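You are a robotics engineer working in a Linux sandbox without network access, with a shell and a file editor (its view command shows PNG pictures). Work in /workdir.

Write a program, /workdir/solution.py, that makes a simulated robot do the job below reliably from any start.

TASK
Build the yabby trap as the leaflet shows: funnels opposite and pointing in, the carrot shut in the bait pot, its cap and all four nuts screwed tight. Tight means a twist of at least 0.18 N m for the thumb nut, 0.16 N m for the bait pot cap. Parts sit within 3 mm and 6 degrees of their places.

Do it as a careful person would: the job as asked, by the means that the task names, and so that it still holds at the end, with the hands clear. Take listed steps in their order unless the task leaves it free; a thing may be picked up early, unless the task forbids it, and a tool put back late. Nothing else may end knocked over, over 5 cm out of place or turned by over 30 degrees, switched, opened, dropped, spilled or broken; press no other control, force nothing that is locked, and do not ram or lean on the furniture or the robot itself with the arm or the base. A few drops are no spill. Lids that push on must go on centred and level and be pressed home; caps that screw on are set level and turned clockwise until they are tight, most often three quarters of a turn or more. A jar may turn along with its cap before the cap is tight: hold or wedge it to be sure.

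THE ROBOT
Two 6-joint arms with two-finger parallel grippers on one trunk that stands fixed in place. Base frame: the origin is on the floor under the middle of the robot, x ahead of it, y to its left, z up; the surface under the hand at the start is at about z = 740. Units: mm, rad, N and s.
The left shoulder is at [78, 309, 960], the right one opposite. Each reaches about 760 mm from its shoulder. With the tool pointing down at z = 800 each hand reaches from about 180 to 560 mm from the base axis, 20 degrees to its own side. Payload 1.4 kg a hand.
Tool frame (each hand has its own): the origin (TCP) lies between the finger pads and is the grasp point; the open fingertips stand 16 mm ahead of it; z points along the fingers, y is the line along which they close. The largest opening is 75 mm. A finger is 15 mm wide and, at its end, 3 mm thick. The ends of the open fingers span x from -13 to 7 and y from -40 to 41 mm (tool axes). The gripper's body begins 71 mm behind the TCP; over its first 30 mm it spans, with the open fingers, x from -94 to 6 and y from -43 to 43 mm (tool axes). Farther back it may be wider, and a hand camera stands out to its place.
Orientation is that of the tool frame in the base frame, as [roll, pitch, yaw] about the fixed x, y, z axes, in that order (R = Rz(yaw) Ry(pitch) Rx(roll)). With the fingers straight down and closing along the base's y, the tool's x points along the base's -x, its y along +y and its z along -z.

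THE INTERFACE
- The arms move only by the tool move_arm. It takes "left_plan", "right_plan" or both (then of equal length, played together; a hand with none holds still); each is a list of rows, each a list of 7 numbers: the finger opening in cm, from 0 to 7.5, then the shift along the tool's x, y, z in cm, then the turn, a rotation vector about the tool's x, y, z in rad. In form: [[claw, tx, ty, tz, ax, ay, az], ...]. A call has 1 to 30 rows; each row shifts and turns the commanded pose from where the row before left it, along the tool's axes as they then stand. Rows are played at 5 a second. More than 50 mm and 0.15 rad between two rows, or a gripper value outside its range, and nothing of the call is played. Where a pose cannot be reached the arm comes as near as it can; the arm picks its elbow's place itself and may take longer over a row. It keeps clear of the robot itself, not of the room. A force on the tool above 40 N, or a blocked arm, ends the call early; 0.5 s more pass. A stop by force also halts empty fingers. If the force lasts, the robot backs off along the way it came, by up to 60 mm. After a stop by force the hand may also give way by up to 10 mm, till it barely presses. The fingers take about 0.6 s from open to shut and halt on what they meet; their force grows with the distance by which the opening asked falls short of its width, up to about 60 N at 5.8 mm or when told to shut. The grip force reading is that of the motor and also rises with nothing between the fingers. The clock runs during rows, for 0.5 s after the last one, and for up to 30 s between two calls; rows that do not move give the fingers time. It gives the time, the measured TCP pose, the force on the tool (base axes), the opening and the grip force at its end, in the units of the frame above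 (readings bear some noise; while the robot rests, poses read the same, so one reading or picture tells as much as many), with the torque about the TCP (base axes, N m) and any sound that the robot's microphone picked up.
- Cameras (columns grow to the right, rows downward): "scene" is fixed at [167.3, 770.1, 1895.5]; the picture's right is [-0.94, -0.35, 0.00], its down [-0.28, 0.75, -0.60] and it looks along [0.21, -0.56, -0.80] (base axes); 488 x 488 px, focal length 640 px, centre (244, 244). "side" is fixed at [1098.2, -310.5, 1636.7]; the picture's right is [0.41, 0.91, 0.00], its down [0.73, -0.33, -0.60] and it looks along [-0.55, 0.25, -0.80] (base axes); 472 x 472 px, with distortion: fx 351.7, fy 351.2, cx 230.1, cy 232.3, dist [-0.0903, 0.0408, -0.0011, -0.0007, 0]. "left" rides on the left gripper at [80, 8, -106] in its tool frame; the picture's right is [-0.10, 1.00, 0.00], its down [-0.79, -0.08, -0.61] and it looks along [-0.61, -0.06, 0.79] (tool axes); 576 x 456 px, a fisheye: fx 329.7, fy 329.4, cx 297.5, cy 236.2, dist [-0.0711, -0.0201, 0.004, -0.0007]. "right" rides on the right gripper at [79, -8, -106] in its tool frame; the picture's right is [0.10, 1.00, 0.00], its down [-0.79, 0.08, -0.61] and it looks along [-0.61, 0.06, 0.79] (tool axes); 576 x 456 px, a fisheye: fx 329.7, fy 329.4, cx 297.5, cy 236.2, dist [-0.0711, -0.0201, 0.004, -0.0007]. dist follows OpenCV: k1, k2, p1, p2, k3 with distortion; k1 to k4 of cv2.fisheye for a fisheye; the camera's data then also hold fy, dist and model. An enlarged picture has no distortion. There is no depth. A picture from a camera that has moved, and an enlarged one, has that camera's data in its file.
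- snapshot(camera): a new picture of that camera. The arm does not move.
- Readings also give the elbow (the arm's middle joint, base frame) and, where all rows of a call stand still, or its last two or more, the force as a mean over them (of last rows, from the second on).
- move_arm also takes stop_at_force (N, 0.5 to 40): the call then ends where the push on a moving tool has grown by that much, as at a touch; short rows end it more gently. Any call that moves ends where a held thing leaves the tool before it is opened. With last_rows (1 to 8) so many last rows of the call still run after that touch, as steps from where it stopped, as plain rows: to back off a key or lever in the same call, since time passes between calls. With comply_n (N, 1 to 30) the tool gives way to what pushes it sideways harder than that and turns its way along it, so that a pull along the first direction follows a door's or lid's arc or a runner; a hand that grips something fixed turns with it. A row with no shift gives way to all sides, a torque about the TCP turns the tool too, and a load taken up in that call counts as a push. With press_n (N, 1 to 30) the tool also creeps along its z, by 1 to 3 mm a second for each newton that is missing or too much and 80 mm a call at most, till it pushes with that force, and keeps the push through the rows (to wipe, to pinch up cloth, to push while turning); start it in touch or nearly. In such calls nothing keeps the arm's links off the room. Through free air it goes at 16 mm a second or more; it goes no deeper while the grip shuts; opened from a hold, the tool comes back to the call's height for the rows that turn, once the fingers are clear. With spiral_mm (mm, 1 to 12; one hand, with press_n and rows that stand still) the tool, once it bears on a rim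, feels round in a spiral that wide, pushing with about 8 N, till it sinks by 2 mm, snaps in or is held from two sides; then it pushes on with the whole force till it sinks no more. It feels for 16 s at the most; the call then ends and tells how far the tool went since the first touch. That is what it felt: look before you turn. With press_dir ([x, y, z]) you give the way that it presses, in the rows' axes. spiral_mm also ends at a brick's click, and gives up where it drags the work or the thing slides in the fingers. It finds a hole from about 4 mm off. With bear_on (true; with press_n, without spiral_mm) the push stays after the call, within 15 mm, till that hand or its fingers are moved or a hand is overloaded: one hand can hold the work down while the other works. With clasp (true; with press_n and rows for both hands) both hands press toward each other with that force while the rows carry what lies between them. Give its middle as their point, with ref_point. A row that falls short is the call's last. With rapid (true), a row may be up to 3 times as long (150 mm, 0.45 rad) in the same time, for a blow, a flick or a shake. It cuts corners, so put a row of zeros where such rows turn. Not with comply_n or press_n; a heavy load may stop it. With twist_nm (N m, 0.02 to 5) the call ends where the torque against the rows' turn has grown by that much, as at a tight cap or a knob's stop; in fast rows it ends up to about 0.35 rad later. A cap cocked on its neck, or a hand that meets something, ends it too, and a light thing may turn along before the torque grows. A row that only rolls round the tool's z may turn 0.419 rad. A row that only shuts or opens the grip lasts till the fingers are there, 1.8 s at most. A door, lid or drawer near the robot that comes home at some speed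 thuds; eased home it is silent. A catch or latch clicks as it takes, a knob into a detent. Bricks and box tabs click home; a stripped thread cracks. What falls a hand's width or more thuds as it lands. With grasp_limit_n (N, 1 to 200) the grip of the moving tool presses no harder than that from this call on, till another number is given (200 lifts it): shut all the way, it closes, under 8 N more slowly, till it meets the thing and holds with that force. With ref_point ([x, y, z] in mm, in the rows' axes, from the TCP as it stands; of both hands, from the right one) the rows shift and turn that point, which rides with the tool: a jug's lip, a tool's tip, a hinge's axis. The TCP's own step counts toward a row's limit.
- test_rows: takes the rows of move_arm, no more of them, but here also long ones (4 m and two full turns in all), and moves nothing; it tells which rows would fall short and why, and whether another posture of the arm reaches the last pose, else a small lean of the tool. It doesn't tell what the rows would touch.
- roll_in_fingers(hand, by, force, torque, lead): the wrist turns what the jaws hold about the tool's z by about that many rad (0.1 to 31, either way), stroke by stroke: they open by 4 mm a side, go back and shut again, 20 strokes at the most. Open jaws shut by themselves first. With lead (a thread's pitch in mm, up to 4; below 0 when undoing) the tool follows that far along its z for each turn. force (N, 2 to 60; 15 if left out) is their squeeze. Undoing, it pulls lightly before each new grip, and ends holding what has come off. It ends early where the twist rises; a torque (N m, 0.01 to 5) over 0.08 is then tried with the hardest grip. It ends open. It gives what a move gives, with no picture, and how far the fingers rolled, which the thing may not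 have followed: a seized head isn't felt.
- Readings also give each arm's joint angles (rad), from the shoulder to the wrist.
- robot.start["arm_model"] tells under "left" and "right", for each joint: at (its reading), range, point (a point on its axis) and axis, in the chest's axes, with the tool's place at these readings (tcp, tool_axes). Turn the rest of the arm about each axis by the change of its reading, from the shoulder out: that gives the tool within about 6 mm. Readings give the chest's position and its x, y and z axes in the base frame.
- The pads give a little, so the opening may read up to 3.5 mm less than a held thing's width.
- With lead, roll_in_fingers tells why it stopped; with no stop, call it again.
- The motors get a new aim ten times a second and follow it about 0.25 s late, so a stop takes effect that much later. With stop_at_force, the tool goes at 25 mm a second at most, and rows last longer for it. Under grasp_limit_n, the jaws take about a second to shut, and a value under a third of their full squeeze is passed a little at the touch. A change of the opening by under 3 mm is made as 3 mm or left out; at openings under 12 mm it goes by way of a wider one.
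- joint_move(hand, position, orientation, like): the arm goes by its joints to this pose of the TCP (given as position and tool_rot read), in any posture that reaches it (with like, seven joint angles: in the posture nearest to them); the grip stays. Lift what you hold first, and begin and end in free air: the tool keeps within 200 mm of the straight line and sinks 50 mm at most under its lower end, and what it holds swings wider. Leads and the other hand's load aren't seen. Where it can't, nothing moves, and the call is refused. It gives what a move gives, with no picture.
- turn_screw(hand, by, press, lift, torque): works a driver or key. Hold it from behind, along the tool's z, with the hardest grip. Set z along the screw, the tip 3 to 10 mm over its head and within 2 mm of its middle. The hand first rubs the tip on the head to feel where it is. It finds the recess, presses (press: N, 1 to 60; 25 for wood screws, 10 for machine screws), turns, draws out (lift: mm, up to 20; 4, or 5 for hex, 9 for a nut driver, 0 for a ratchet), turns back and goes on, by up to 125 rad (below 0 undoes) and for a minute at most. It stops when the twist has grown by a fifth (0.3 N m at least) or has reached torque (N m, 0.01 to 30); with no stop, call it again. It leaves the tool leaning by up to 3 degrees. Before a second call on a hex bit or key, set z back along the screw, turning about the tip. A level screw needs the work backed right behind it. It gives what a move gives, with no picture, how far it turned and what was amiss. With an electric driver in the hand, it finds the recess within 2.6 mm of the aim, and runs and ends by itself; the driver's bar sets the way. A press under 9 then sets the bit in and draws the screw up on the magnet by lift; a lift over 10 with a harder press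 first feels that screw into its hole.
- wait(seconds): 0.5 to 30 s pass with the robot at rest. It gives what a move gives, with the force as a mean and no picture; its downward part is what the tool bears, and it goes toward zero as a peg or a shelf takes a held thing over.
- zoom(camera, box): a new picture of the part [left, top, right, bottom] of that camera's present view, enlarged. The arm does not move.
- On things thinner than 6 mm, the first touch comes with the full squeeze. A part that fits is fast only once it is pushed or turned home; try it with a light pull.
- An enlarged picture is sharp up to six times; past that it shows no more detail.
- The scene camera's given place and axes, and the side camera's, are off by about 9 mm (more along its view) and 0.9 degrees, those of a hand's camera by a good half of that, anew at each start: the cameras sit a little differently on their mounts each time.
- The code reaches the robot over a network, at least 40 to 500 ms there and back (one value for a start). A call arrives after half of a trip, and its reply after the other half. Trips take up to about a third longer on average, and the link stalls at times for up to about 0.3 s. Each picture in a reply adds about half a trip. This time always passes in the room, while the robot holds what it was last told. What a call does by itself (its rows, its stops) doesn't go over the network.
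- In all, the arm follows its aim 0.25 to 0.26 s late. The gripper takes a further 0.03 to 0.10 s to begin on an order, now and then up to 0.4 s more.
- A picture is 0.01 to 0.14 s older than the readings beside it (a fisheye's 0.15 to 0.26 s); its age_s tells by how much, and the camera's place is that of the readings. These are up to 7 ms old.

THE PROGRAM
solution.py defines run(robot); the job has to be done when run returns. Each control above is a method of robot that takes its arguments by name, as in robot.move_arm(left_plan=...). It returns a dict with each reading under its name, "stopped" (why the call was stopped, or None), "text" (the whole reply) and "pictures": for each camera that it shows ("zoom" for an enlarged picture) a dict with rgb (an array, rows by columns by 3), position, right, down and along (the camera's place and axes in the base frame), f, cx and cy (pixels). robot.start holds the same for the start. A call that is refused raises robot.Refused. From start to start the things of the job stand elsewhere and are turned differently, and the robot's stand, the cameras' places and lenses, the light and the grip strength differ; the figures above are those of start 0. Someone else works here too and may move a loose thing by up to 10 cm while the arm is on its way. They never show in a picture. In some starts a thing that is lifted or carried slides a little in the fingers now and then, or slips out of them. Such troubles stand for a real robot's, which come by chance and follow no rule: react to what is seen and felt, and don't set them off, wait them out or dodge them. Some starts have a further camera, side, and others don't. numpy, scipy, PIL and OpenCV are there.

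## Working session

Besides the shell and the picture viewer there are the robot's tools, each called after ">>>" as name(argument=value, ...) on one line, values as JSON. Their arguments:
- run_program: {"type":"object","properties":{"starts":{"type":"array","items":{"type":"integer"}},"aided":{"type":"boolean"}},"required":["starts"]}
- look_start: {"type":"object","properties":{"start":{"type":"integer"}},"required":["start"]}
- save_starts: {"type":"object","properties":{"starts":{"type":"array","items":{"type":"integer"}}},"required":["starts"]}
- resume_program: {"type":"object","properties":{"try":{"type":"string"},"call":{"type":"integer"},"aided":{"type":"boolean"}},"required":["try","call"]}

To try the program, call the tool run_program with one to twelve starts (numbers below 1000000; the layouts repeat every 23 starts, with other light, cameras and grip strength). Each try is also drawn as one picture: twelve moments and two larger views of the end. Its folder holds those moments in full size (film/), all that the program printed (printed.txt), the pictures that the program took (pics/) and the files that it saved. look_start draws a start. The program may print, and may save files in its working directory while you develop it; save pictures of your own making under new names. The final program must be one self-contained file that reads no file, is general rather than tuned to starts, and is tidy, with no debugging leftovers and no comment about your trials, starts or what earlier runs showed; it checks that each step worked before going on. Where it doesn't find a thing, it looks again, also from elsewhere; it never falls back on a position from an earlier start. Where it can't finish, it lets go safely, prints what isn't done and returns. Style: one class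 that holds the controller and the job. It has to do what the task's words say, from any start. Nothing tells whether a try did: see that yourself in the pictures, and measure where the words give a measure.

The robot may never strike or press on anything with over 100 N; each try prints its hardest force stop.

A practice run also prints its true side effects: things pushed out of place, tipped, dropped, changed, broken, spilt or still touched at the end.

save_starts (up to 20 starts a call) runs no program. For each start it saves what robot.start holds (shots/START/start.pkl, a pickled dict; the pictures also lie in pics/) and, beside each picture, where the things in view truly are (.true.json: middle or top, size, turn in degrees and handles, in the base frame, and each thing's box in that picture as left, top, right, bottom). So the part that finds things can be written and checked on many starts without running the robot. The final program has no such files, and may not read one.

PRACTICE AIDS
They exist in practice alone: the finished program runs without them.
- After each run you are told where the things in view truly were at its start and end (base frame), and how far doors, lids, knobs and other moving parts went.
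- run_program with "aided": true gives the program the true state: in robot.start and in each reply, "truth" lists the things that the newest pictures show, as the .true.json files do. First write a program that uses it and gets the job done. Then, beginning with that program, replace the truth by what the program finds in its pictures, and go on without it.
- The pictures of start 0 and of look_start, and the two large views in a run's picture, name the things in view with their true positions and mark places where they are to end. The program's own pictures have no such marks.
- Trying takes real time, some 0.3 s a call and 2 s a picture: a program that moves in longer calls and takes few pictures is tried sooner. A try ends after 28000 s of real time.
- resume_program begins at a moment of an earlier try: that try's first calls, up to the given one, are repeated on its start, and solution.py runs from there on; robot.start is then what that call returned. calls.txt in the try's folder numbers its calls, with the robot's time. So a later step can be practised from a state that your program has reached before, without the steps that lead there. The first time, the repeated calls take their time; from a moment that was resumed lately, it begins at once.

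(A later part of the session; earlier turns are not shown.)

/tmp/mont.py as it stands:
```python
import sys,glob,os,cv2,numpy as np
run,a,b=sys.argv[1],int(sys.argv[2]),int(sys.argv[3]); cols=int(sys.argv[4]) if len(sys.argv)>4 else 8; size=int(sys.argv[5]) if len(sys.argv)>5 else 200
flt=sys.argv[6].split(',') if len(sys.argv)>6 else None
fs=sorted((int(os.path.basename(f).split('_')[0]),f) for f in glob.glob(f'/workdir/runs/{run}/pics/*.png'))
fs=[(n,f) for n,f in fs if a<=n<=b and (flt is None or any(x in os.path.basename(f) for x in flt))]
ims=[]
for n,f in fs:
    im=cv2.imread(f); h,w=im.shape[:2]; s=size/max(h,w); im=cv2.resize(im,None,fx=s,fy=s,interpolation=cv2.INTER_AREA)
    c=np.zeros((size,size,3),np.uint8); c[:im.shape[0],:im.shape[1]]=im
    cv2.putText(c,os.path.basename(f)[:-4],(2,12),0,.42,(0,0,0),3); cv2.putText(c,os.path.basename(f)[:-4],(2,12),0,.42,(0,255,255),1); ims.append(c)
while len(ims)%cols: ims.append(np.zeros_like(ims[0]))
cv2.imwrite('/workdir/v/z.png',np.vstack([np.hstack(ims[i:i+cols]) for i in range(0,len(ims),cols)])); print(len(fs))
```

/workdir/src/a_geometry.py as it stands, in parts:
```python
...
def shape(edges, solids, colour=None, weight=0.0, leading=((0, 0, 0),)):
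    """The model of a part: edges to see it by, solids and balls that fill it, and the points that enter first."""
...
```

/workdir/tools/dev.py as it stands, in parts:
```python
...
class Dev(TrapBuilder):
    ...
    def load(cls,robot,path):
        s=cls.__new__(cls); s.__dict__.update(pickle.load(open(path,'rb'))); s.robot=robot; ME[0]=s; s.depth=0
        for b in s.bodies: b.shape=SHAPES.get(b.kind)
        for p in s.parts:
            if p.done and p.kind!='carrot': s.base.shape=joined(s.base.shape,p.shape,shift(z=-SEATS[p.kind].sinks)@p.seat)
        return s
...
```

View /workdir/v/z.png

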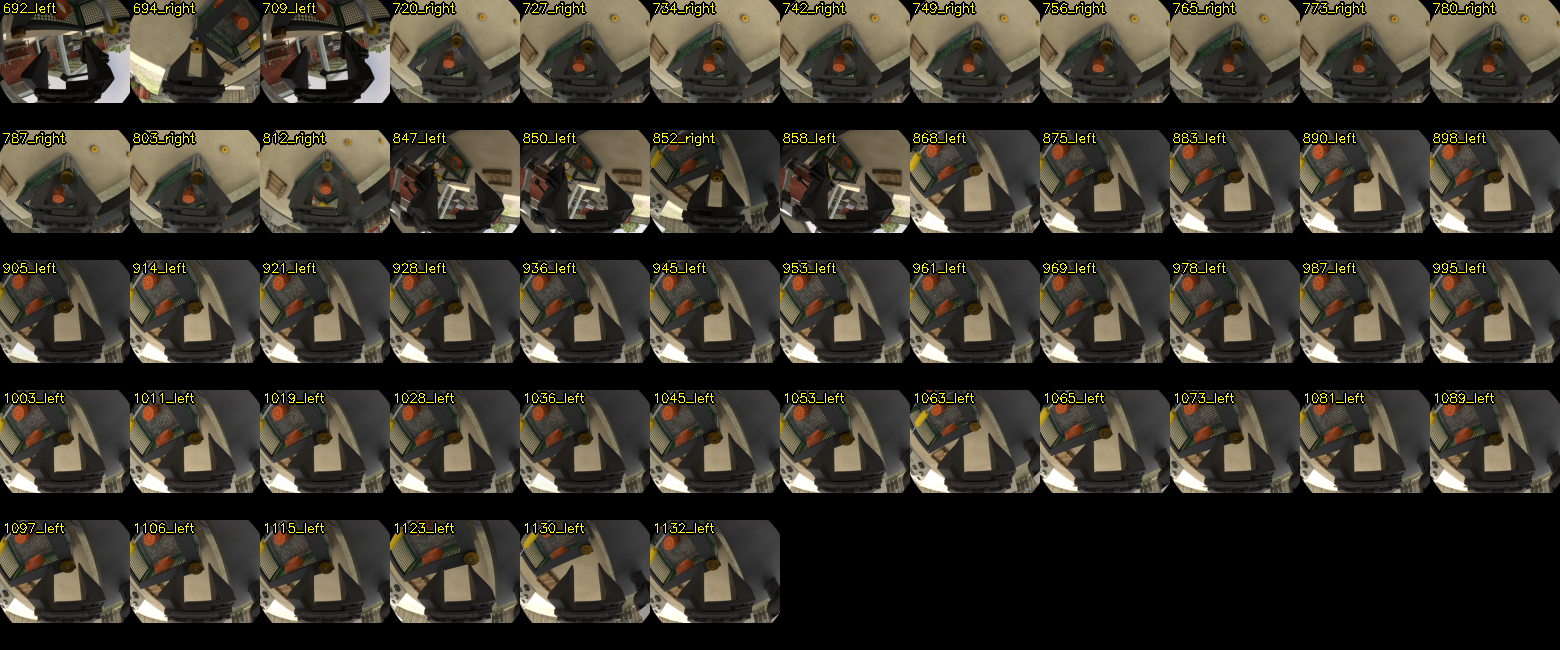

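```bash
cd /workdir; nproc; sed -n 856,925p runs/052_start374/calls.txt | tr '\n' ';'; echo; sed -n 1050,1137p runs/052_start374/calls.txt | tr '\n' ';'; python3 - <<'E'
import cv2,numpy as np,json
r='/workdir/runs/052_start374/pics/'
fs=['727_right','868_left','875_left','921_left','1053_left','1115_left','1123_left','1130_left','1132_left']
ims=[cv2.imread(r+f+'.png') for f in fs]
ims=[np.clip((im/255.)**.7*255,0,255).astype(np.uint8) for im in ims]
cv2.imwrite('/workdir/v/z.png',np.vstack([np.hstack(ims[i:i+3]) for i in (0,3,6)]))
for f in fs:
    j=json.load(open(r+f+'.json')); print(f,j['position'],j['along'],j['right'])
E
```

```text
2
856 1608.1 s joint_move;857 1608.3 s snapshot;858 1610.0 s move_arm;859 1612.4 s move_arm;860 1621.3 s move_arm;861 1623.6 s move_arm;862 1624.8 s move_arm;863 1629.1 s move_arm;864 1629.3 s snapshot;865 1631.0 s move_arm;866 1633.2 s move_arm;867 1640.3 s move_arm;868 1642.6 s move_arm;869 1643.9 s move_arm;870 1648.1 s move_arm;871 1648.3 s snapshot;872 1650.1 s move_arm;873 1651.2 s move_arm;874 1653.8 s move_arm;875 1660.5 s move_arm;876 1662.6 s move_arm;877 1663.8 s move_arm;878 1668.1 s move_arm;879 1668.2 s snapshot;880 1670.0 s move_arm;881 1671.0 s move_arm;882 1673.3 s move_arm;883 1680.5 s move_arm;884 1682.7 s move_arm;885 1684.0 s move_arm;886 1688.3 s move_arm;887 1688.4 s snapshot;888 1690.2 s move_arm;889 1691.2 s move_arm;890 1693.5 s move_arm;891 1700.2 s move_arm;892 1702.3 s move_arm;893 1703.6 s move_arm;894 1707.8 s move_arm;895 1708.0 s snapshot;896 1709.8 s move_arm;897 1710.8 s move_arm;898 1713.1 s move_arm;899 1720.2 s move_arm;900 1722.4 s move_arm;901 1723.7 s move_arm;902 1728.0 s move_arm;903 1728.1 s snapshot;904 1729.9 s move_arm;905 1731.0 s move_arm;906 1733.2 s move_arm;907 1739.9 s move_arm;908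 1742.0 s move_arm;909 1743.3 s move_arm;910 1747.5 s move_arm;911 1747.7 s snapshot;912 1749.4 s move_arm;913 1750.5 s move_arm;914 1752.8 s move_arm;915 1759.8 s move_arm;916 1762.1 s move_arm;917 1763.4 s move_arm;918 1767.6 s move_arm;919 1768.5 s joint_move;920 1768.7 s snapshot;921 1770.5 s move_arm;922 1771.6 s move_arm;923 1773.8 s move_arm;924 1780.9 s move_arm;925 1783.2 s move_arm;
1050 2094.8 s move_arm;1051 2099.1 s move_arm;1052 2100.0 s joint_move;1053 2100.1 s snapshot;1054 2101.8 s move_arm;1055 2102.9 s move_arm;1056 2105.4 s move_arm;1057 2112.4 s move_arm;1058 2114.7 s move_arm;1059 2116.0 s move_arm;1060 2120.2 s move_arm;1061 2120.4 s snapshot;1062 2123.0 s move_arm;1063 2124.6 s move_arm;1064 2127.5 s move_arm;1065 2128.3 s move_arm;1066 2129.8 s move_arm;1067 2131.7 s move_arm;1068 2131.8 s snapshot;1069 2134.0 s move_arm;1070 2134.2 s snapshot;1071 2136.1 s move_arm;1072 2137.2 s move_arm;1073 2139.5 s move_arm;1074 2149.7 s move_arm;1075 2152.0 s move_arm;1076 2153.3 s move_arm;1077 2157.6 s move_arm;1078 2157.7 s snapshot;1079 2160.4 s move_arm;1080 2162.3 s move_arm;1081 2165.2 s move_arm;1082 2166.0 s move_arm;1083 2167.3 s move_arm;1084 2169.2 s move_arm;1085 2169.3 s snapshot;1086 2171.5 s move_arm;1087 2171.7 s snapshot;1088 2173.6 s move_arm;1089 2174.7 s move_arm;1090 2177.2 s move_arm;1091 2186.2 s move_arm;1092 2188.5 s move_arm;1093 2189.8 s move_arm;1094 2194.0 s move_arm;1095 2194.2 s snapshot;1096 2196.8 s move_arm;1097 2198.9 s move_arm;1098 2201.9 s move_arm;1099 2202.8 s move_arm;1100 2204.2 s move_arm;1101 2206.1 s move_arm;1102 2206.3 s snapshot;1103 2208.4 s move_arm;1104 2208.6 s snapshot;1105 2210.5 s move_arm;1106 2211.6 s move_arm;1107 2214.2 s move_arm;1108 2222.1 s move_arm;1109 2224.4 s move_arm;1110 2225.6 s move_arm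;1111 2229.9 s move_arm;1112 2230.1 s snapshot;1113 2232.6 s move_arm;1114 2234.5 s move_arm;1115 2237.3 s move_arm;1116 2238.2 s move_arm;1117 2239.7 s move_arm;1118 2241.5 s move_arm;1119 2241.7 s snapshot;1120 2243.8 s move_arm;1121 2244.0 s snapshot;1122 2246.0 s move_arm;1123 2247.0 s move_arm;1124 2249.5 s move_arm;1125 2258.6 s move_arm;1126 2261.0 s move_arm;1127 2262.3 s move_arm;1128 2266.6 s move_arm;1129 2266.7 s snapshot;1130 2269.0 s move_arm;1131 2270.9 s move_arm;1132 2273.8 s move_arm;1133 2274.6 s move_arm;1134 2276.1 s move_arm;1135 2278.0 s move_arm;1136 2282.4 s move_arm;1137 2283.9 s move_arm;727_right [512.1, -164.5, 995.1] [-0.5637, 0.2855, -0.7751] [-0.4925, -0.8694, 0.038]
868_left [183.0, 32.6, 1024.7] [0.2674, 0.5354, -0.8011] [-0.8954, 0.4453, -0.0013]
875_left [182.2, 33.2, 998.8] [0.2748, 0.5303, -0.8019] [-0.8966, 0.4428, -0.0144]
921_left [181.1, 32.5, 1000.0] [0.2783, 0.5217, -0.8065] [-0.8937, 0.4482, -0.0184]
1053_left [182.1, 36.1, 997.9] [0.2973, 0.5185, -0.8018] [-0.8843, 0.4661, -0.0265]
1115_left [190.8, 43.9, 997.6] [0.2579, 0.5378, -0.8027] [-0.9186, 0.3937, -0.0313]
1123_left [205.3, 43.7, 996.8] [0.3146, 0.5542, -0.7707] [-0.9206, 0.3762, -0.1052]
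1130_left [180.7, 42.0, 1050.2] [0.2696, 0.5737, -0.7734] [-0.9233, 0.3821, -0.0384]
1132_left [170.0, 36.6, 1014.4] [0.2601, 0.5248, -0.8106] [-0.8943, 0.4474, 0.0027]
```

View /workdir/v/z.png

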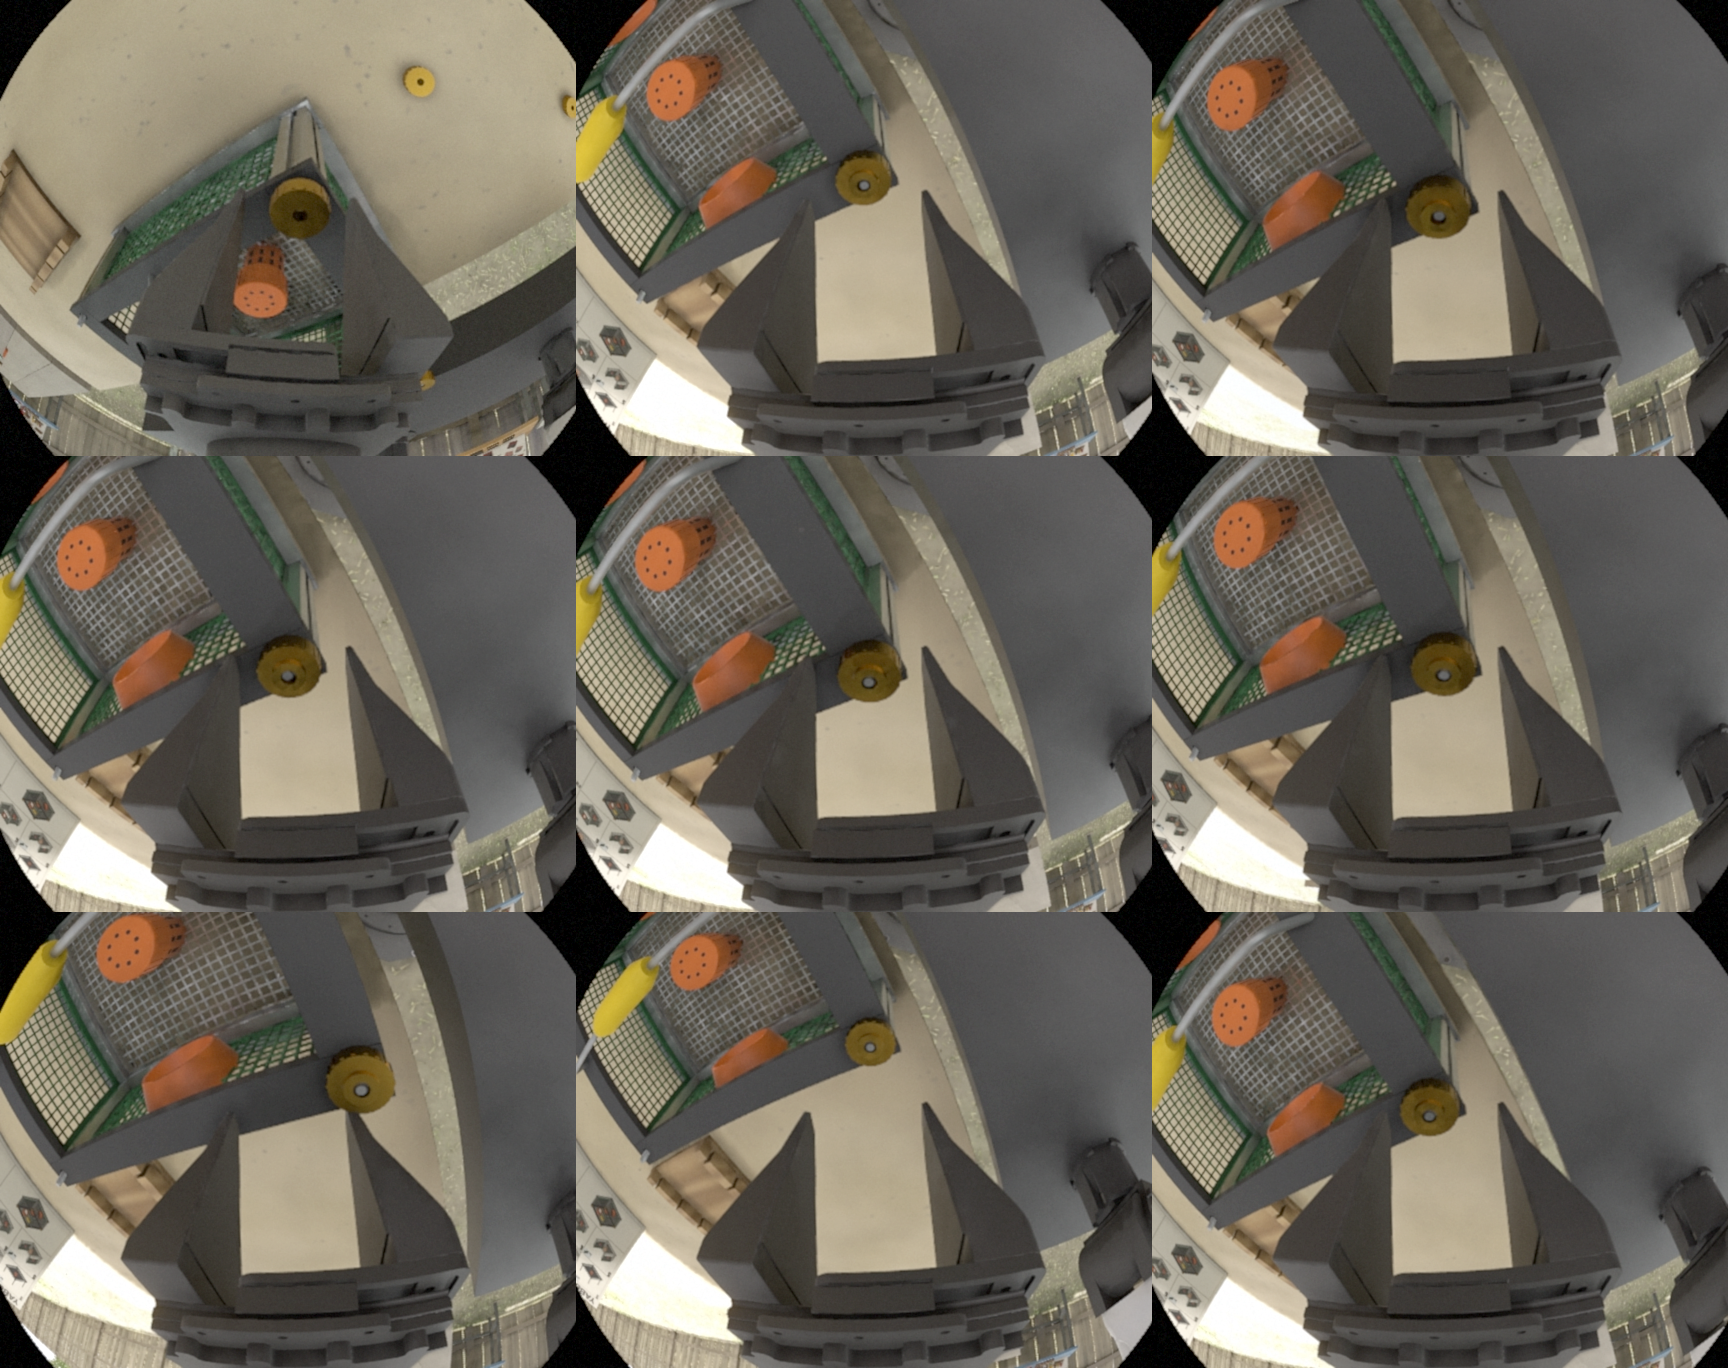

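```bash
cd /workdir; tail -1 runs/052_start373/calls.txt; python3 /tmp/mont.py 052_start373 890 1015 10 170
```

```text
1015 1924.6 s move_arm
26
```

View /workdir/v/z.png

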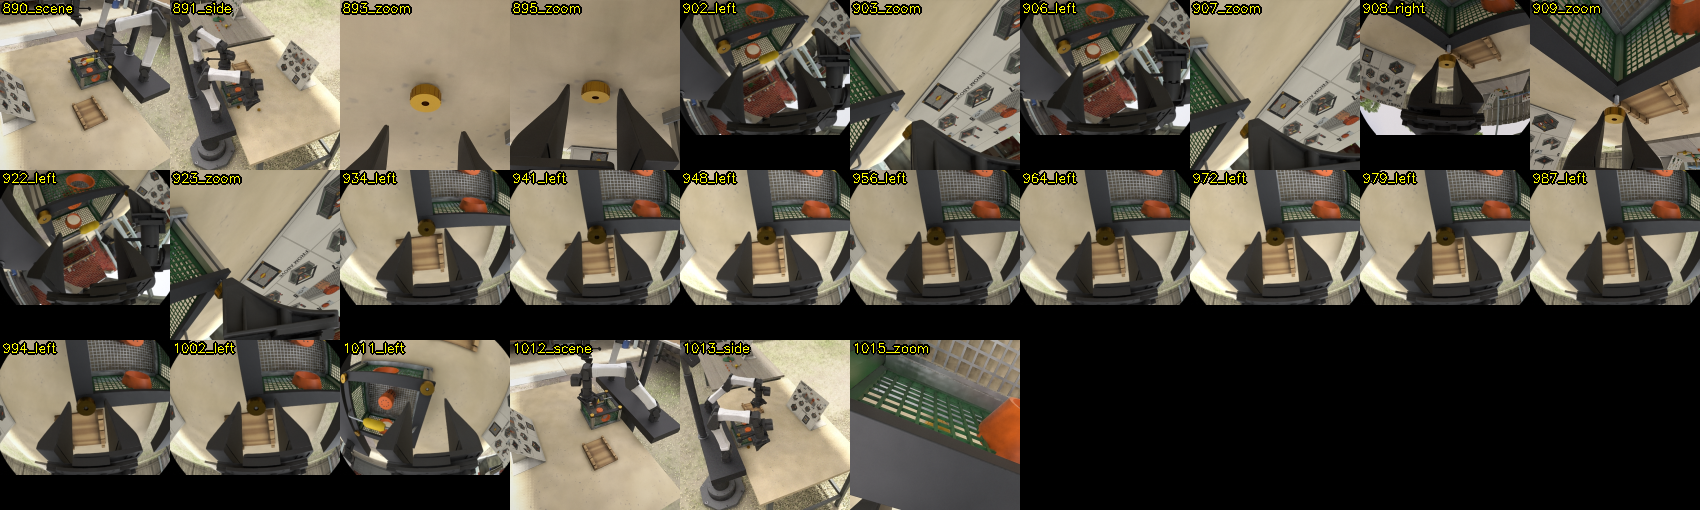

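```bash
cd /workdir; ls runs/052_start360/pics/*png | sed 's/.*\///;s/.png//' | sort -n | tr '\n' ' ' | cut -c1-2600; python3 /tmp/mont.py 052_start360 100 620 12 140 scene
```

```text
000_left 000_right 000_scene 000_side 003_left 004_zoom 007_left 010_right 011_zoom 012_zoom 014_zoom 015_zoom 016_zoom 017_zoom 018_zoom 019_zoom 020_zoom 021_zoom 024_right 025_scene 026_zoom 027_zoom 028_zoom 029_zoom 030_side 033_left 035_left 038_left 042_left 045_right 047_right 050_right 053_right 054_scene 055_side 058_zoom 060_zoom 065_right 073_zoom 074_scene 075_side 079_zoom 081_zoom 086_left 093_zoom 094_scene 095_side 099_right 101_right 107_right 111_right 115_right 122_right 123_scene 124_side 126_zoom 128_zoom 133_right 134_zoom 136_right 137_zoom 147_right 148_scene 149_side 151_zoom 154_zoom 162_left 163_zoom 165_left 166_zoom 167_right 168_zoom 185_right 193_right 203_right 204_scene 205_side 207_zoom 210_zoom 217_left 218_zoom 221_left 222_zoom 238_left 239_zoom 240_scene 241_side 243_zoom 245_zoom 249_left 250_zoom 253_left 254_zoom 269_left 270_zoom 271_scene 272_side 275_zoom 278_zoom 284_left 285_zoom 287_left 288_zoom 308_left 309_zoom 310_scene 311_side 314_zoom 317_zoom 322_left 323_zoom 327_left 328_zoom 353_left 354_zoom 386_left 387_zoom 418_left 419_zoom 452_left 453_zoom 457_left 458_zoom 489_left 490_zoom 521_left 522_zoom 553_left 554_zoom 587_left 588_zoom 591_left 592_zoom 623_left 624_zoom 645_left 646_zoom 653_left 654_zoom 663_left 664_zoom 666_left 667_zoom 683_left 684_zoom 685_right 686_zoom 688_left 689_zoom 691_right 692_zoom 694_left 695_zoom 697_right 698_zoom 701_side 702_zoom 703_zoom 704_zoom 705_scene 706_zoom 707_scene 708_side 710_zoom 712_right 717_right 723_zoom 726_zoom 728_zoom 734_right 735_zoom 738_right 739_zoom 753_right 754_zoom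 755_scene 756_side 759_zoom 761_left 768_right 769_zoom 770_zoom 772_right 773_zoom 774_zoom 775_left 776_zoom 777_zoom 781_right 782_zoom 783_zoom 793_right 794_scene 795_side 797_zoom 799_left 804_right 805_zoom 806_zoom 808_right 809_zoom 810_zoom 811_left 812_zoom 813_zoom 816_right 817_zoom 818_zoom 828_right 829_scene 830_side 832_left 835_left 841_right 842_zoom 843_zoom 846_right 847_zoom 848_zoom 849_left 850_zoom 851_zoom 855_right 856_zoom 857_zoom 867_right 868_scene 869_side 871_zoom 874_left 879_right 881_zoom 883_right 891_left 892_zoom 893_zoom 895_left 896_zoom 897_zoom 898_right 899_zoom 900_zoom 903_left 904_zoom 905_zoom 916_left 917_scene 918_side 921_right 923_right 929_left 930_zoom 931_zoom 932_zoom 933_zoom 936_left 937_zoom 938_zoom 939_zoom 940_zoom 941_right 942_zoom 943_zoom 944_zoom 945_zoom 949_left 950_zoom 951_zoom 952_zoom 953_zoom 960_right 961_scene 962_side 964_zoom 966_zoom 971_left 972_zoom 974_left 975_zoom 976_right 977_zoom 982
6
```

View /workdir/runs/052_start360/film.png

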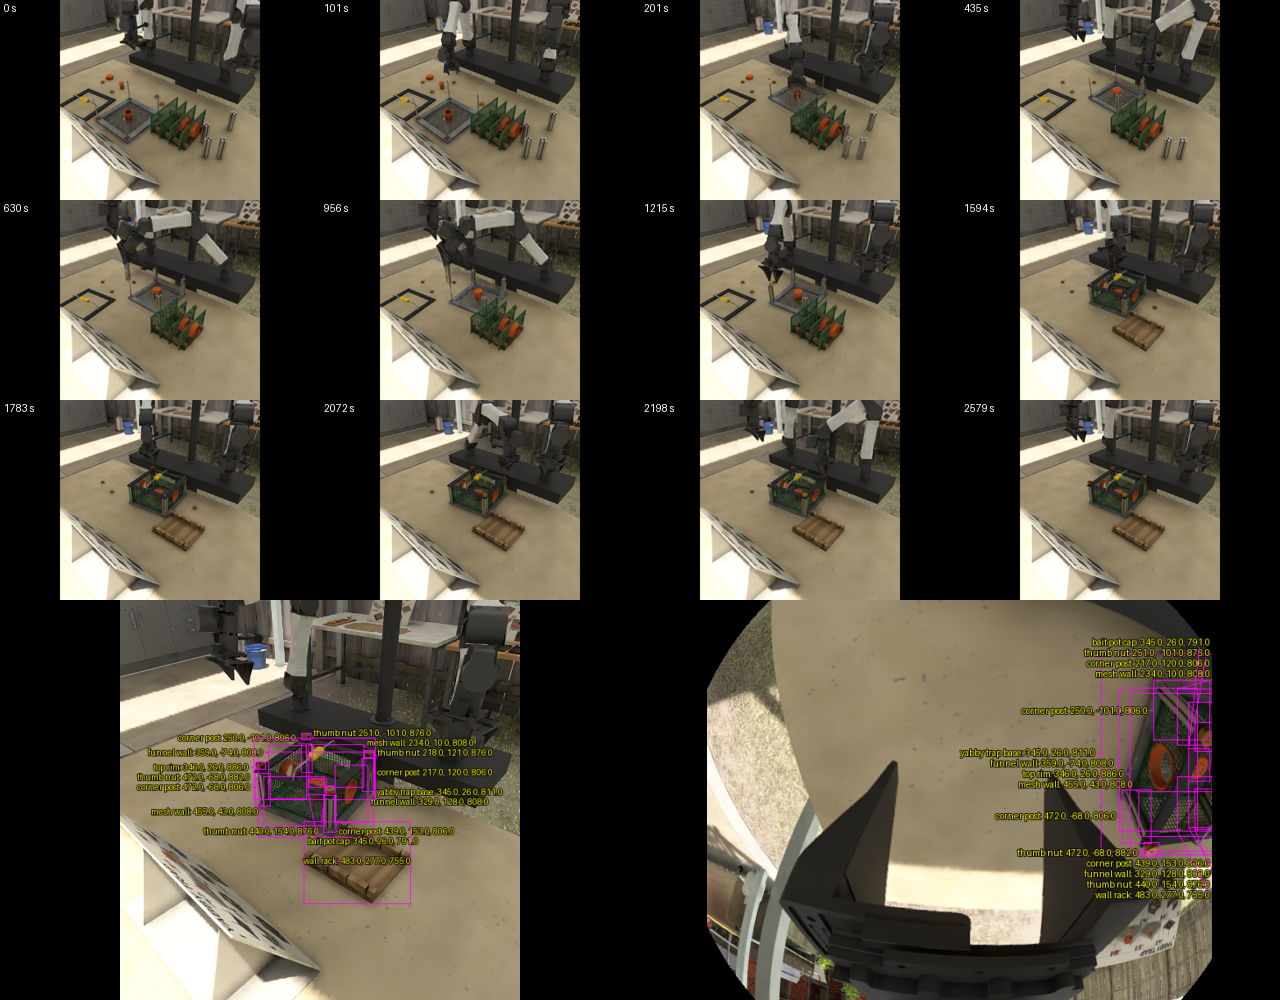

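```bash
cd /workdir; python3 /tmp/mont.py 052_start360 310 735 10 175
```

```text
66
```

View /workdir/v/z.png

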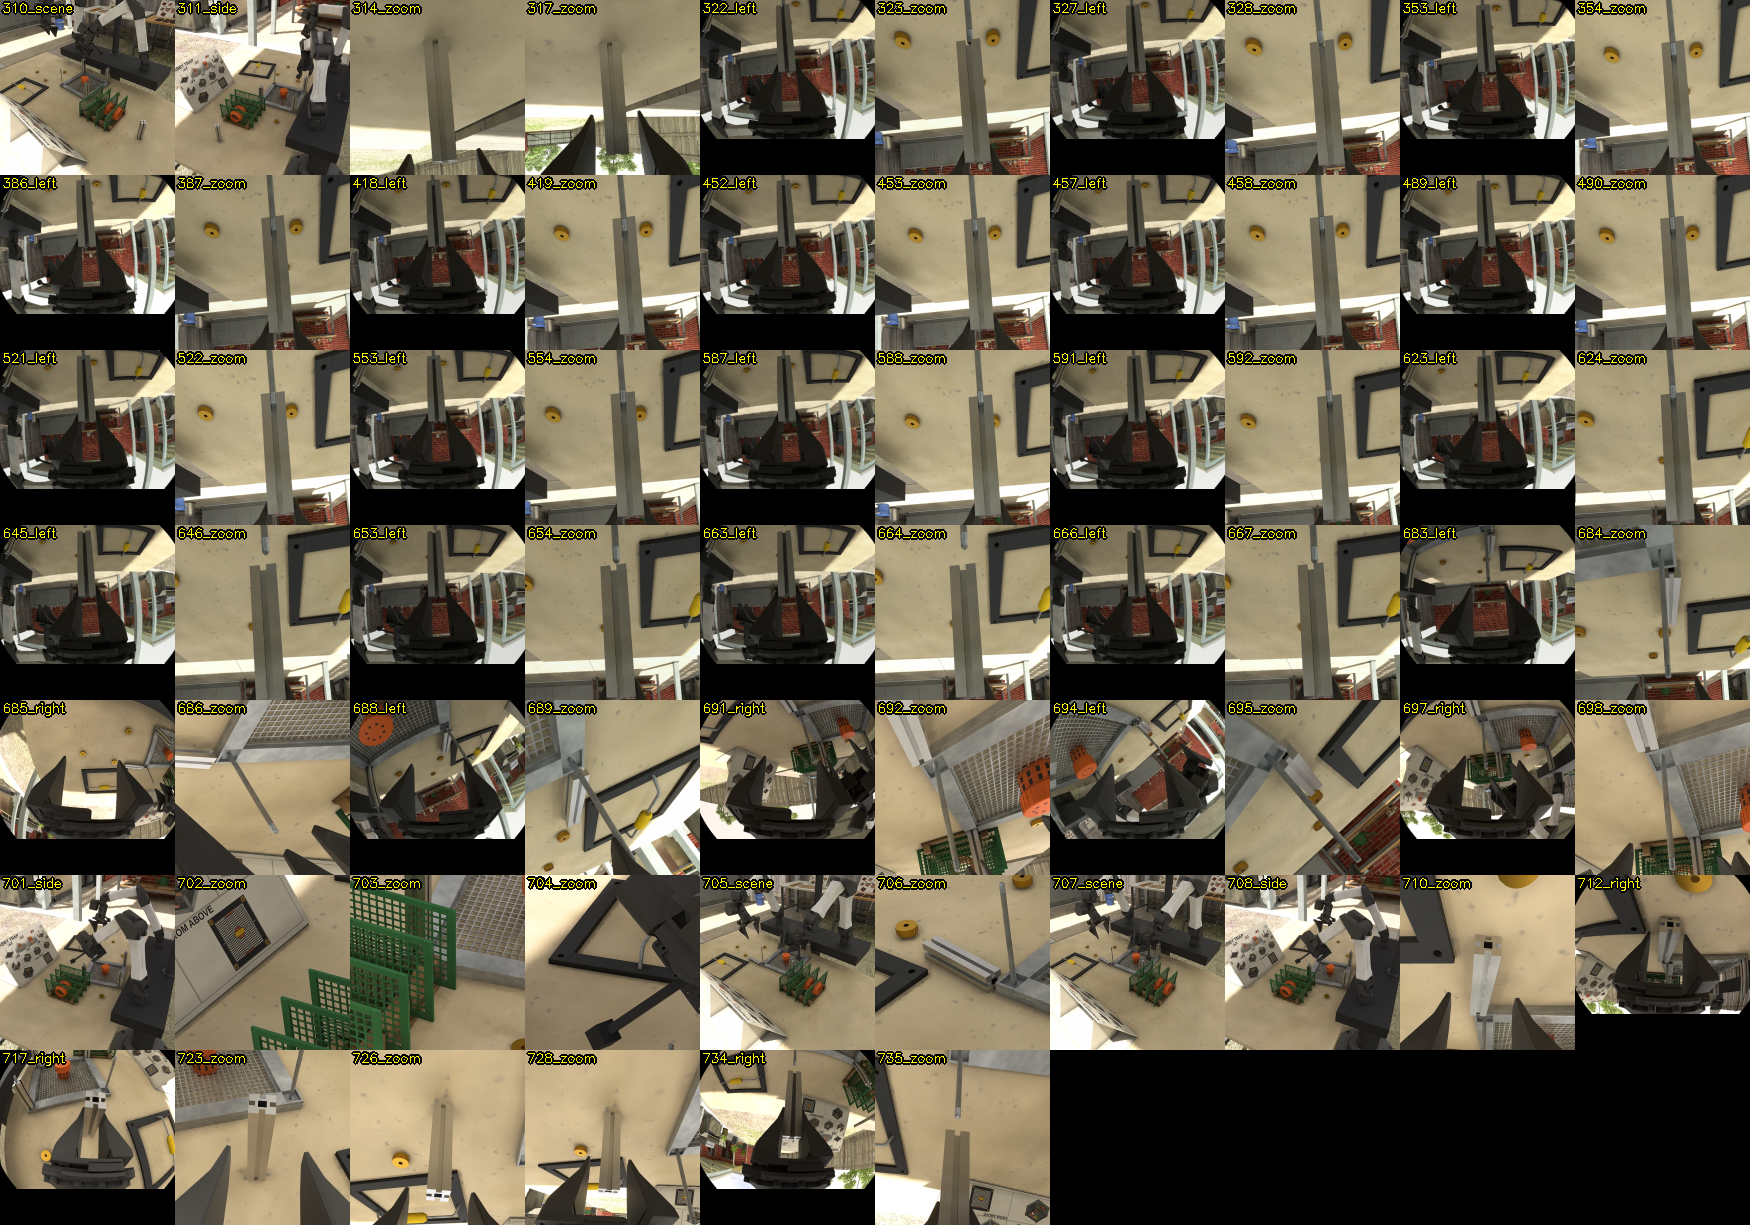

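```bash
cd /workdir; python3 /tmp/mont.py 052_start374 540 850 10 175 zoom
```

```text
30
```

View /workdir/v/z.png

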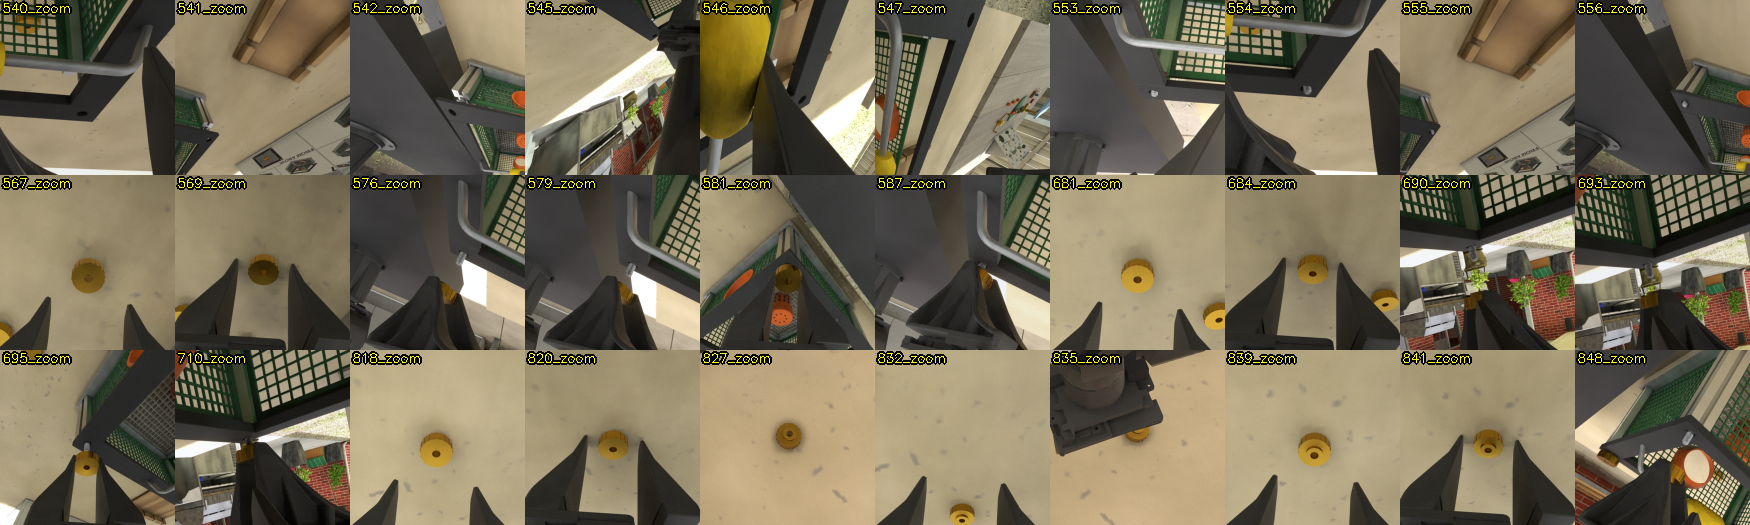

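```bash
cd /workdir; python3 - <<'E'
import cv2,numpy as np,json
r='/workdir/runs/052_start374/pics/'
fs=['567_zoom','681_zoom','818_zoom','820_zoom','827_zoom','832_zoom','839_zoom','841_zoom']
ims=[]
for f in fs:
    im=cv2.imread(r+f+'.png'); h,w=im.shape[:2]
    hsv=cv2.cvtColor(im,cv2.COLOR_BGR2HSV); m=(hsv[...,1]>170).astype(np.uint8)
    n,l,st,c=cv2.connectedComponentsWithStats(m); k=1+np.argmin([np.hypot(*(c[i]-[w/2,h/2]))+1e4*(st[i,4]<500) for i in range(1,n)])
    p=cv2.getRectSubPix(im,(int(w*.3),int(w*.3)),tuple(map(float,c[k]))); ims.append(cv2.resize(p,(400,400),interpolation=cv2.INTER_CUBIC)); print(f,im.shape)
cv2.imwrite('/workdir/v/z.png',np.vstack([np.hstack(ims[i:i+4]) for i in (0,4)]))
E
sed -n 36,218p src/b_vision.py; sed -n 270,312p src/a_geometry.py
```

```text
567_zoom (576, 576, 3)
681_zoom (576, 576, 3)
818_zoom (576, 576, 3)
820_zoom (576, 576, 3)
827_zoom (488, 488, 3)
832_zoom (576, 576, 3)
839_zoom (576, 576, 3)
841_zoom (576, 576, 3)
    return inside & (points[..., 2] > 0.48 * length(points))


def ramp(values, low, high):
    return np.clip((values - low) / (high - low), 0, 1)


def likeness(rgb, colour):
    """From 0 to 1, how much each pixel is green, orange or brass."""
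    red, green, blue = np.moveaxis(rgb.astype(np.float32) + 6, -1, 0)
    if colour == "green":
        return ramp((green - red) / (green + red), -0.04, 0.22)
    if colour == "orange":
        return ramp((red - green) / (red + green), 0.08, 0.32)
    return ramp((green - blue) / (green + blue), 0.14, 0.42)


def features(picture, colour):
    """The channels in which a part's edges are sought."""
    cache = picture.setdefault("features", {})
    if colour not in cache:
        rgb = picture["rgb"].astype(np.float32)
        if colour:
            cache[colour] = (likeness(rgb, colour) * 100)[..., None]
        else:
            red, green, blue = np.moveaxis(rgb, -1, 0)
            cache[colour] = np.dstack([rgb.mean(2), red - blue, green - (red + blue) / 2])
    return cache[colour]


def edge_points(picture, model, pose, scenery, spacing=7.0):
    """Points on the edges of a part (own axes) that show at this pose (camera axes).

    Returned with the edges' directions and a direction that leads out of the part.
    """
    eye = inverse(pose)[:3, 3]
    start, end, first, second, crease = np.moveaxis(model.edges, 1, 0)
    sight = eye - (start + end) / 2
    lit_first, lit_second = (first * sight).sum(1) > 0, (second * sight).sum(1) > 0
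    shown = (lit_first != lit_second) | (lit_first & (crease[:, 0] > 0))
    start, end, outward = start[shown], end[shown], (first + second)[shown]
    span = length(np.diff(project(picture, carry(pose, np.stack([start, end], 1))), axis=1))[:, 0]
    total = np.r_[0, np.cumsum(np.minimum(span, 2500) / min(spacing, span.sum() / 14 + 0.1))]
    marks = np.arange(0.5, total[-1], 1.0)
    edge = np.searchsorted(total, marks) - 1
    part = (marks - total[edge]) / np.diff(total)[edge]
    along = (end - start)[edge]
    points = start[edge] + along * part[:, None]
    keep = in_picture(picture, carry(pose, points), 5)
    solids = scenery.solids + [(pose @ solid, half) for solid, half in model.solids]
    keep[keep] = ~hidden(carry(pose, points[keep]), solids, scenery.balls)
    return points[keep], (along / length(along)[:, None])[keep], outward[edge][keep]


def edge_pixels(picture, pose, edges):
    """For edge points: pixels, outward normals, rates by a twist of the part, and pixels per mm."""
    points, along, outward = edges
    pixels = project(picture, carry(pose, points))
    by_point = np.stack([project(picture, carry(pose, points + step)) - pixels for step in np.eye(3) * 0.01], -1) * 100
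    tangent = np.einsum("nij,nj->ni", by_point, along)
    normals = tangent[:, ::-1] * [1, -1] / (length(tangent)[:, None] + 1e-9)
    normals *= np.where(np.einsum("ni,nij,nj->n", normals, by_point, outward) < 0, -1, 1)[:, None]
    rates = np.concatenate([np.cross(points[:, None], by_point), by_point], -1)
    return pixels, normals, rates, length(np.einsum("ni,nij->nj", normals, by_point))


def edge_strength(change):
    """From the change of the channels along an outward normal (last axis)."""
    return np.maximum(-change[..., 0], 0) if change.shape[-1] == 1 else length(change)


def nearest_edges(channels, pixels, normals, reach):
    """How far along its normal each point has a likely edge, and that edge's clearness."""
    steps = np.arange(-reach - 2, reach + 3)
    grid = (pixels[:, None, None] + steps[:, None, None] * normals[:, None, None]
            + np.arange(-2, 3)[:, None] * (normals[:, ::-1] * [1, -1])[:, None, None]).astype(np.float32)
    grid = grid.reshape(len(pixels), -1, 2)
    values = cv2.remap(channels, grid[..., 0], grid[..., 1], cv2.INTER_LINEAR, borderMode=cv2.BORDER_REPLICATE)
    values = values.reshape(len(pixels), len(steps), 5, -1).mean(2)
    strength = edge_strength(values[:, 2:] - values[:, :-2]) / 2
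    before, middle, after = strength[:, :-2], strength[:, 1:-1], strength[:, 2:]
    merit = ((middle >= before) & (middle > after) & (middle > 2.5)) * np.minimum(middle, 25) ** 0.7
    merit = merit * np.exp(-2 * (steps[2:-2] / reach) ** 2)
    best = np.arange(len(pixels)), merit.argmax(1)
    bend = np.minimum(before[best] - 2 * middle[best] + after[best], -1e-6)
    offset = best[1] - reach + np.clip((before[best] - after[best]) / bend / 2, -0.5, 0.5)
    return offset, (merit[best] > 0) * np.minimum(middle[best] / 10, 1)


def likely_twists(channels, pixels, normals, rates, spread, count):
    """Searches the spread of a part's pose; gives the best twists and the search's grain in pixels."""
    root = np.linalg.cholesky(spread)
    across = np.einsum("ni,nij->nj", normals, rates) @ root
    sizes = np.linalg.svd(across, compute_uv=False) / math.sqrt(len(pixels))
    grain = 1.5
    while np.prod(np.maximum(1, 3 * sizes / grain)) > 5000:
        grain *= 1.2
    if sizes[0] < 1.0:
        return [np.zeros(6)], grain
    small = cv2.GaussianBlur(channels, (0, 0), max(0.3 * grain, 0.7))
    small = cv2.resize(small, None, fx=1.4 / grain, fy=1.4 / grain, interpolation=cv2.INTER_AREA)
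    small = small.reshape(small.shape[:2] + (-1,))
    down, right = np.gradient(small, axis=(0, 1))
    angles = np.arange(16) * PI / 8
    maps = []
    for angle in angles:
        facing = edge_strength(right * math.cos(angle) + down * math.sin(angle))
        sideways = length(down * math.cos(angle) - right * math.sin(angle))
        clear = np.maximum(facing - sideways, 0)
        maps.append(np.pad(cv2.GaussianBlur(clear / (clear + 8), (0, 0), 0.8), 1))
    maps = np.array(maps)
    chosen = np.arange(len(pixels))[::len(pixels) // 120 + 1]
    bins = np.round(np.arctan2(normals[chosen, 1], normals[chosen, 0]) * 8 / PI).astype(int) % 16
    moves = (rates[chosen] @ root * 1.4 / grain).reshape(-1, 6).T.astype(np.float32)
    origin = ((pixels[chosen] + 0.5) * 1.4 / grain + 1).astype(np.float32)

    def merit(draws):
        cells = (origin + (draws.astype(np.float32) @ moves).reshape(len(draws), -1, 2)).astype(np.int32)
        found = maps[bins, cells[..., 1].clip(0, maps.shape[1] - 1), cells[..., 0].clip(0, maps.shape[2] - 1)]
        return found.mean(1) * np.exp(-0.008 * (draws ** 2).sum(1))

    axes = np.linalg.svd(across, full_matrices=False)[2]
    random = np.random.default_rng(0)
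    widths = 1.4 * (sizes > 0.3 * grain)
    draws = random.normal(size=(int(np.prod(np.maximum(1, 3 * sizes / grain)) * 4) + 200, 6)) * widths @ axes
    scores, best = merit(draws), []
    while len(best) < count and scores.max() > 0.6 * (best[0][1] if best else 0):
        top = draws[scores.argmax()]
        near = top + random.normal(size=(150, 6)) * np.minimum(widths, 0.5 * grain / (sizes + 1e-9)) @ axes
        near = np.vstack([top, near])
        best.append((near[merit(near).argmax()], scores.max()))
        scores[length((draws - top) @ axes.T * sizes) < 2.5 * grain] = -1
    return [root @ draw for draw, _ in best], grain


def refine(picture, model, expected, spread, pose, scenery, grain):
    """Draws a pose onto the picture's edges; the part may look a little stouter or leaner than its model."""
    channels, prior = features(picture, model.colour), np.linalg.inv(spread)
    reaches = [int(reach) for reach in grain * 2.5 * 0.62 ** np.arange(8) if reach > 4] + [4, 3, 3]
    stout = 0.0
    for round_, reach in enumerate(reaches):
        if round_ in (0, len(reaches) - 3):
            edges = edge_points(picture, model, pose, scenery)
            if len(edges[0]) < 8:
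                return None
        pixels, normals, rates, scale = edge_pixels(picture, pose, edges)
        swell = np.hypot(0.55 if model.colour else 0.25, 0.18 * scale)
        offset, clearness = nearest_edges(channels, pixels + normals * (swell * stout)[:, None], normals, reach)
        across = np.einsum("ni,nij->nj", normals, rates)
        noise = np.hypot(max(0.18 * reach, 0.5), 0.12 * scale)
        away, miss, offset = twist(inverse(expected) @ pose), offset / noise, offset + swell * stout
        for soft in (3.0, 1.5, 1.5):
            weight = clearness / noise ** 2 / (1 + (miss / soft) ** 2) ** 2 * min(1, (60 / len(miss)) ** 0.5)
            share = weight * swell / (weight @ swell ** 2 + 1 / (1 + stout ** 2 / 2))
            weighted = weight[:, None] * (across - np.outer(swell, share @ across))
            information, pull = weighted.T @ across, weighted.T @ offset
            step = np.linalg.solve(information + prior, pull - prior @ away)
            stout = share @ (offset - across @ step)
            miss = (offset - across @ step - swell * stout) / noise
        seen = pose @ motion(np.linalg.solve(information + prior * 1e-3, pull + prior @ step * 1e-3))
        pose = pose @ motion(step)
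    agrees = clearness * np.exp(-miss ** 2 / 4)
    away = twist(inverse(expected) @ pose)
    level = np.abs(edges[1][:, 2]) < 0.5
    return SimpleNamespace(pose=pose, seen=seen, information=information, match=agrees.mean(), points=len(agrees),
                           level_match=agrees @ level / (level.sum() + 1),
                           surprise=math.sqrt(away @ prior @ away + stout ** 2), pixels=pixels, agrees=agrees)


def fit_edges(picture, model, expected, spread, scenery):
    """The pose (camera axes) near the expected one at which a part's edges best match the picture."""
    edges = edge_points(picture, model, expected, scenery)
    if len(edges[0]) < 8:
        return None
    pixels, normals, rates, _ = edge_pixels(picture, expected, edges)
    twists, grain = likely_twists(features(picture, model.colour), pixels, normals, rates, spread, 4)
    fits = [refine(picture, model, expected, spread, expected @ motion(guess), scenery, grain) for guess in twists]
    return max(filter(None, fits), default=None,
               key=lambda fit: fit.match * min(1, fit.points / len(pixels)) ** 0.5 - 0.006 * fit.surprise ** 2)


# ------------------------------------------------------------------ first sight of things



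def prism(outline, bottom, top, pose=np.eye(4), creases="", parts="tbv"):
    """Edges of a prism whose outline has the material on its left.

    An edge is five rows: its two ends, the normals of its two faces, and whether it also shows
    between two lit faces.  The letters name the top, the bottom and the upright edges.
    """
    edges, count = [], len(outline)
    along = np.roll(outline, -1, 0) - outline
    normals = np.c_[along[:, 1], -along[:, 0], np.zeros(count)] / length(along)[:, None]
    for i in range(count):
        here, there = outline[i], outline[(i + 1) % count]
        for part, start, end, face in (("t", (*here, top), (*there, top), (0, 0, 1)),
                                       ("b", (*here, bottom), (*there, bottom), (0, 0, -1)),
                                       ("v", (*here, bottom), (*here, top), normals[i - 1])):
            hollow = part == "v" and np.cross(normals[i - 1], normals[i])[2] < 0
            if part in parts and not hollow:
                edges.append([*carry(pose, [start, end]), pose[:3, :3] @ normals[i], pose[:3, :3] @ face,
                              [part in creases] * 3])
    return edges


def shape(edges, solids, colour=None, weight=0.0, leading=((0, 0, 0),)):
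    """The model of a part: edges to see it by, solids and balls that fill it, and the points that enter first."""
    balls = []
    for pose, half in solids:
        radius = min(max(half[:3].min(), 7.0), 14.0)
        axes = [np.linspace(-span, span, int(span / radius + 1.9)) for span in np.maximum(half[:3] - radius, 0)]
        centres = carry(pose, list(itertools.product(*axes)))
        balls.append(np.c_[centres, np.full(len(centres), radius)])
    return SimpleNamespace(edges=np.array(edges, float), solids=solids, colour=colour, weight=weight,
                           leading=np.array(leading, float),
                           balls=np.vstack(balls) if balls else np.zeros((0, 4)))


def joined(whole, part, pose):
    """A shape with another one added at a pose."""
    edges = part.edges.copy()
    edges[:, :2], edges[:, 2:4] = carry(pose, edges[:, :2]), edges[:, 2:4] @ pose[:3, :3].T
    solids = whole.solids + [(pose @ solid, half) for solid, half in part.solids]
    return shape(np.vstack([whole.edges, edges]), solids)
```

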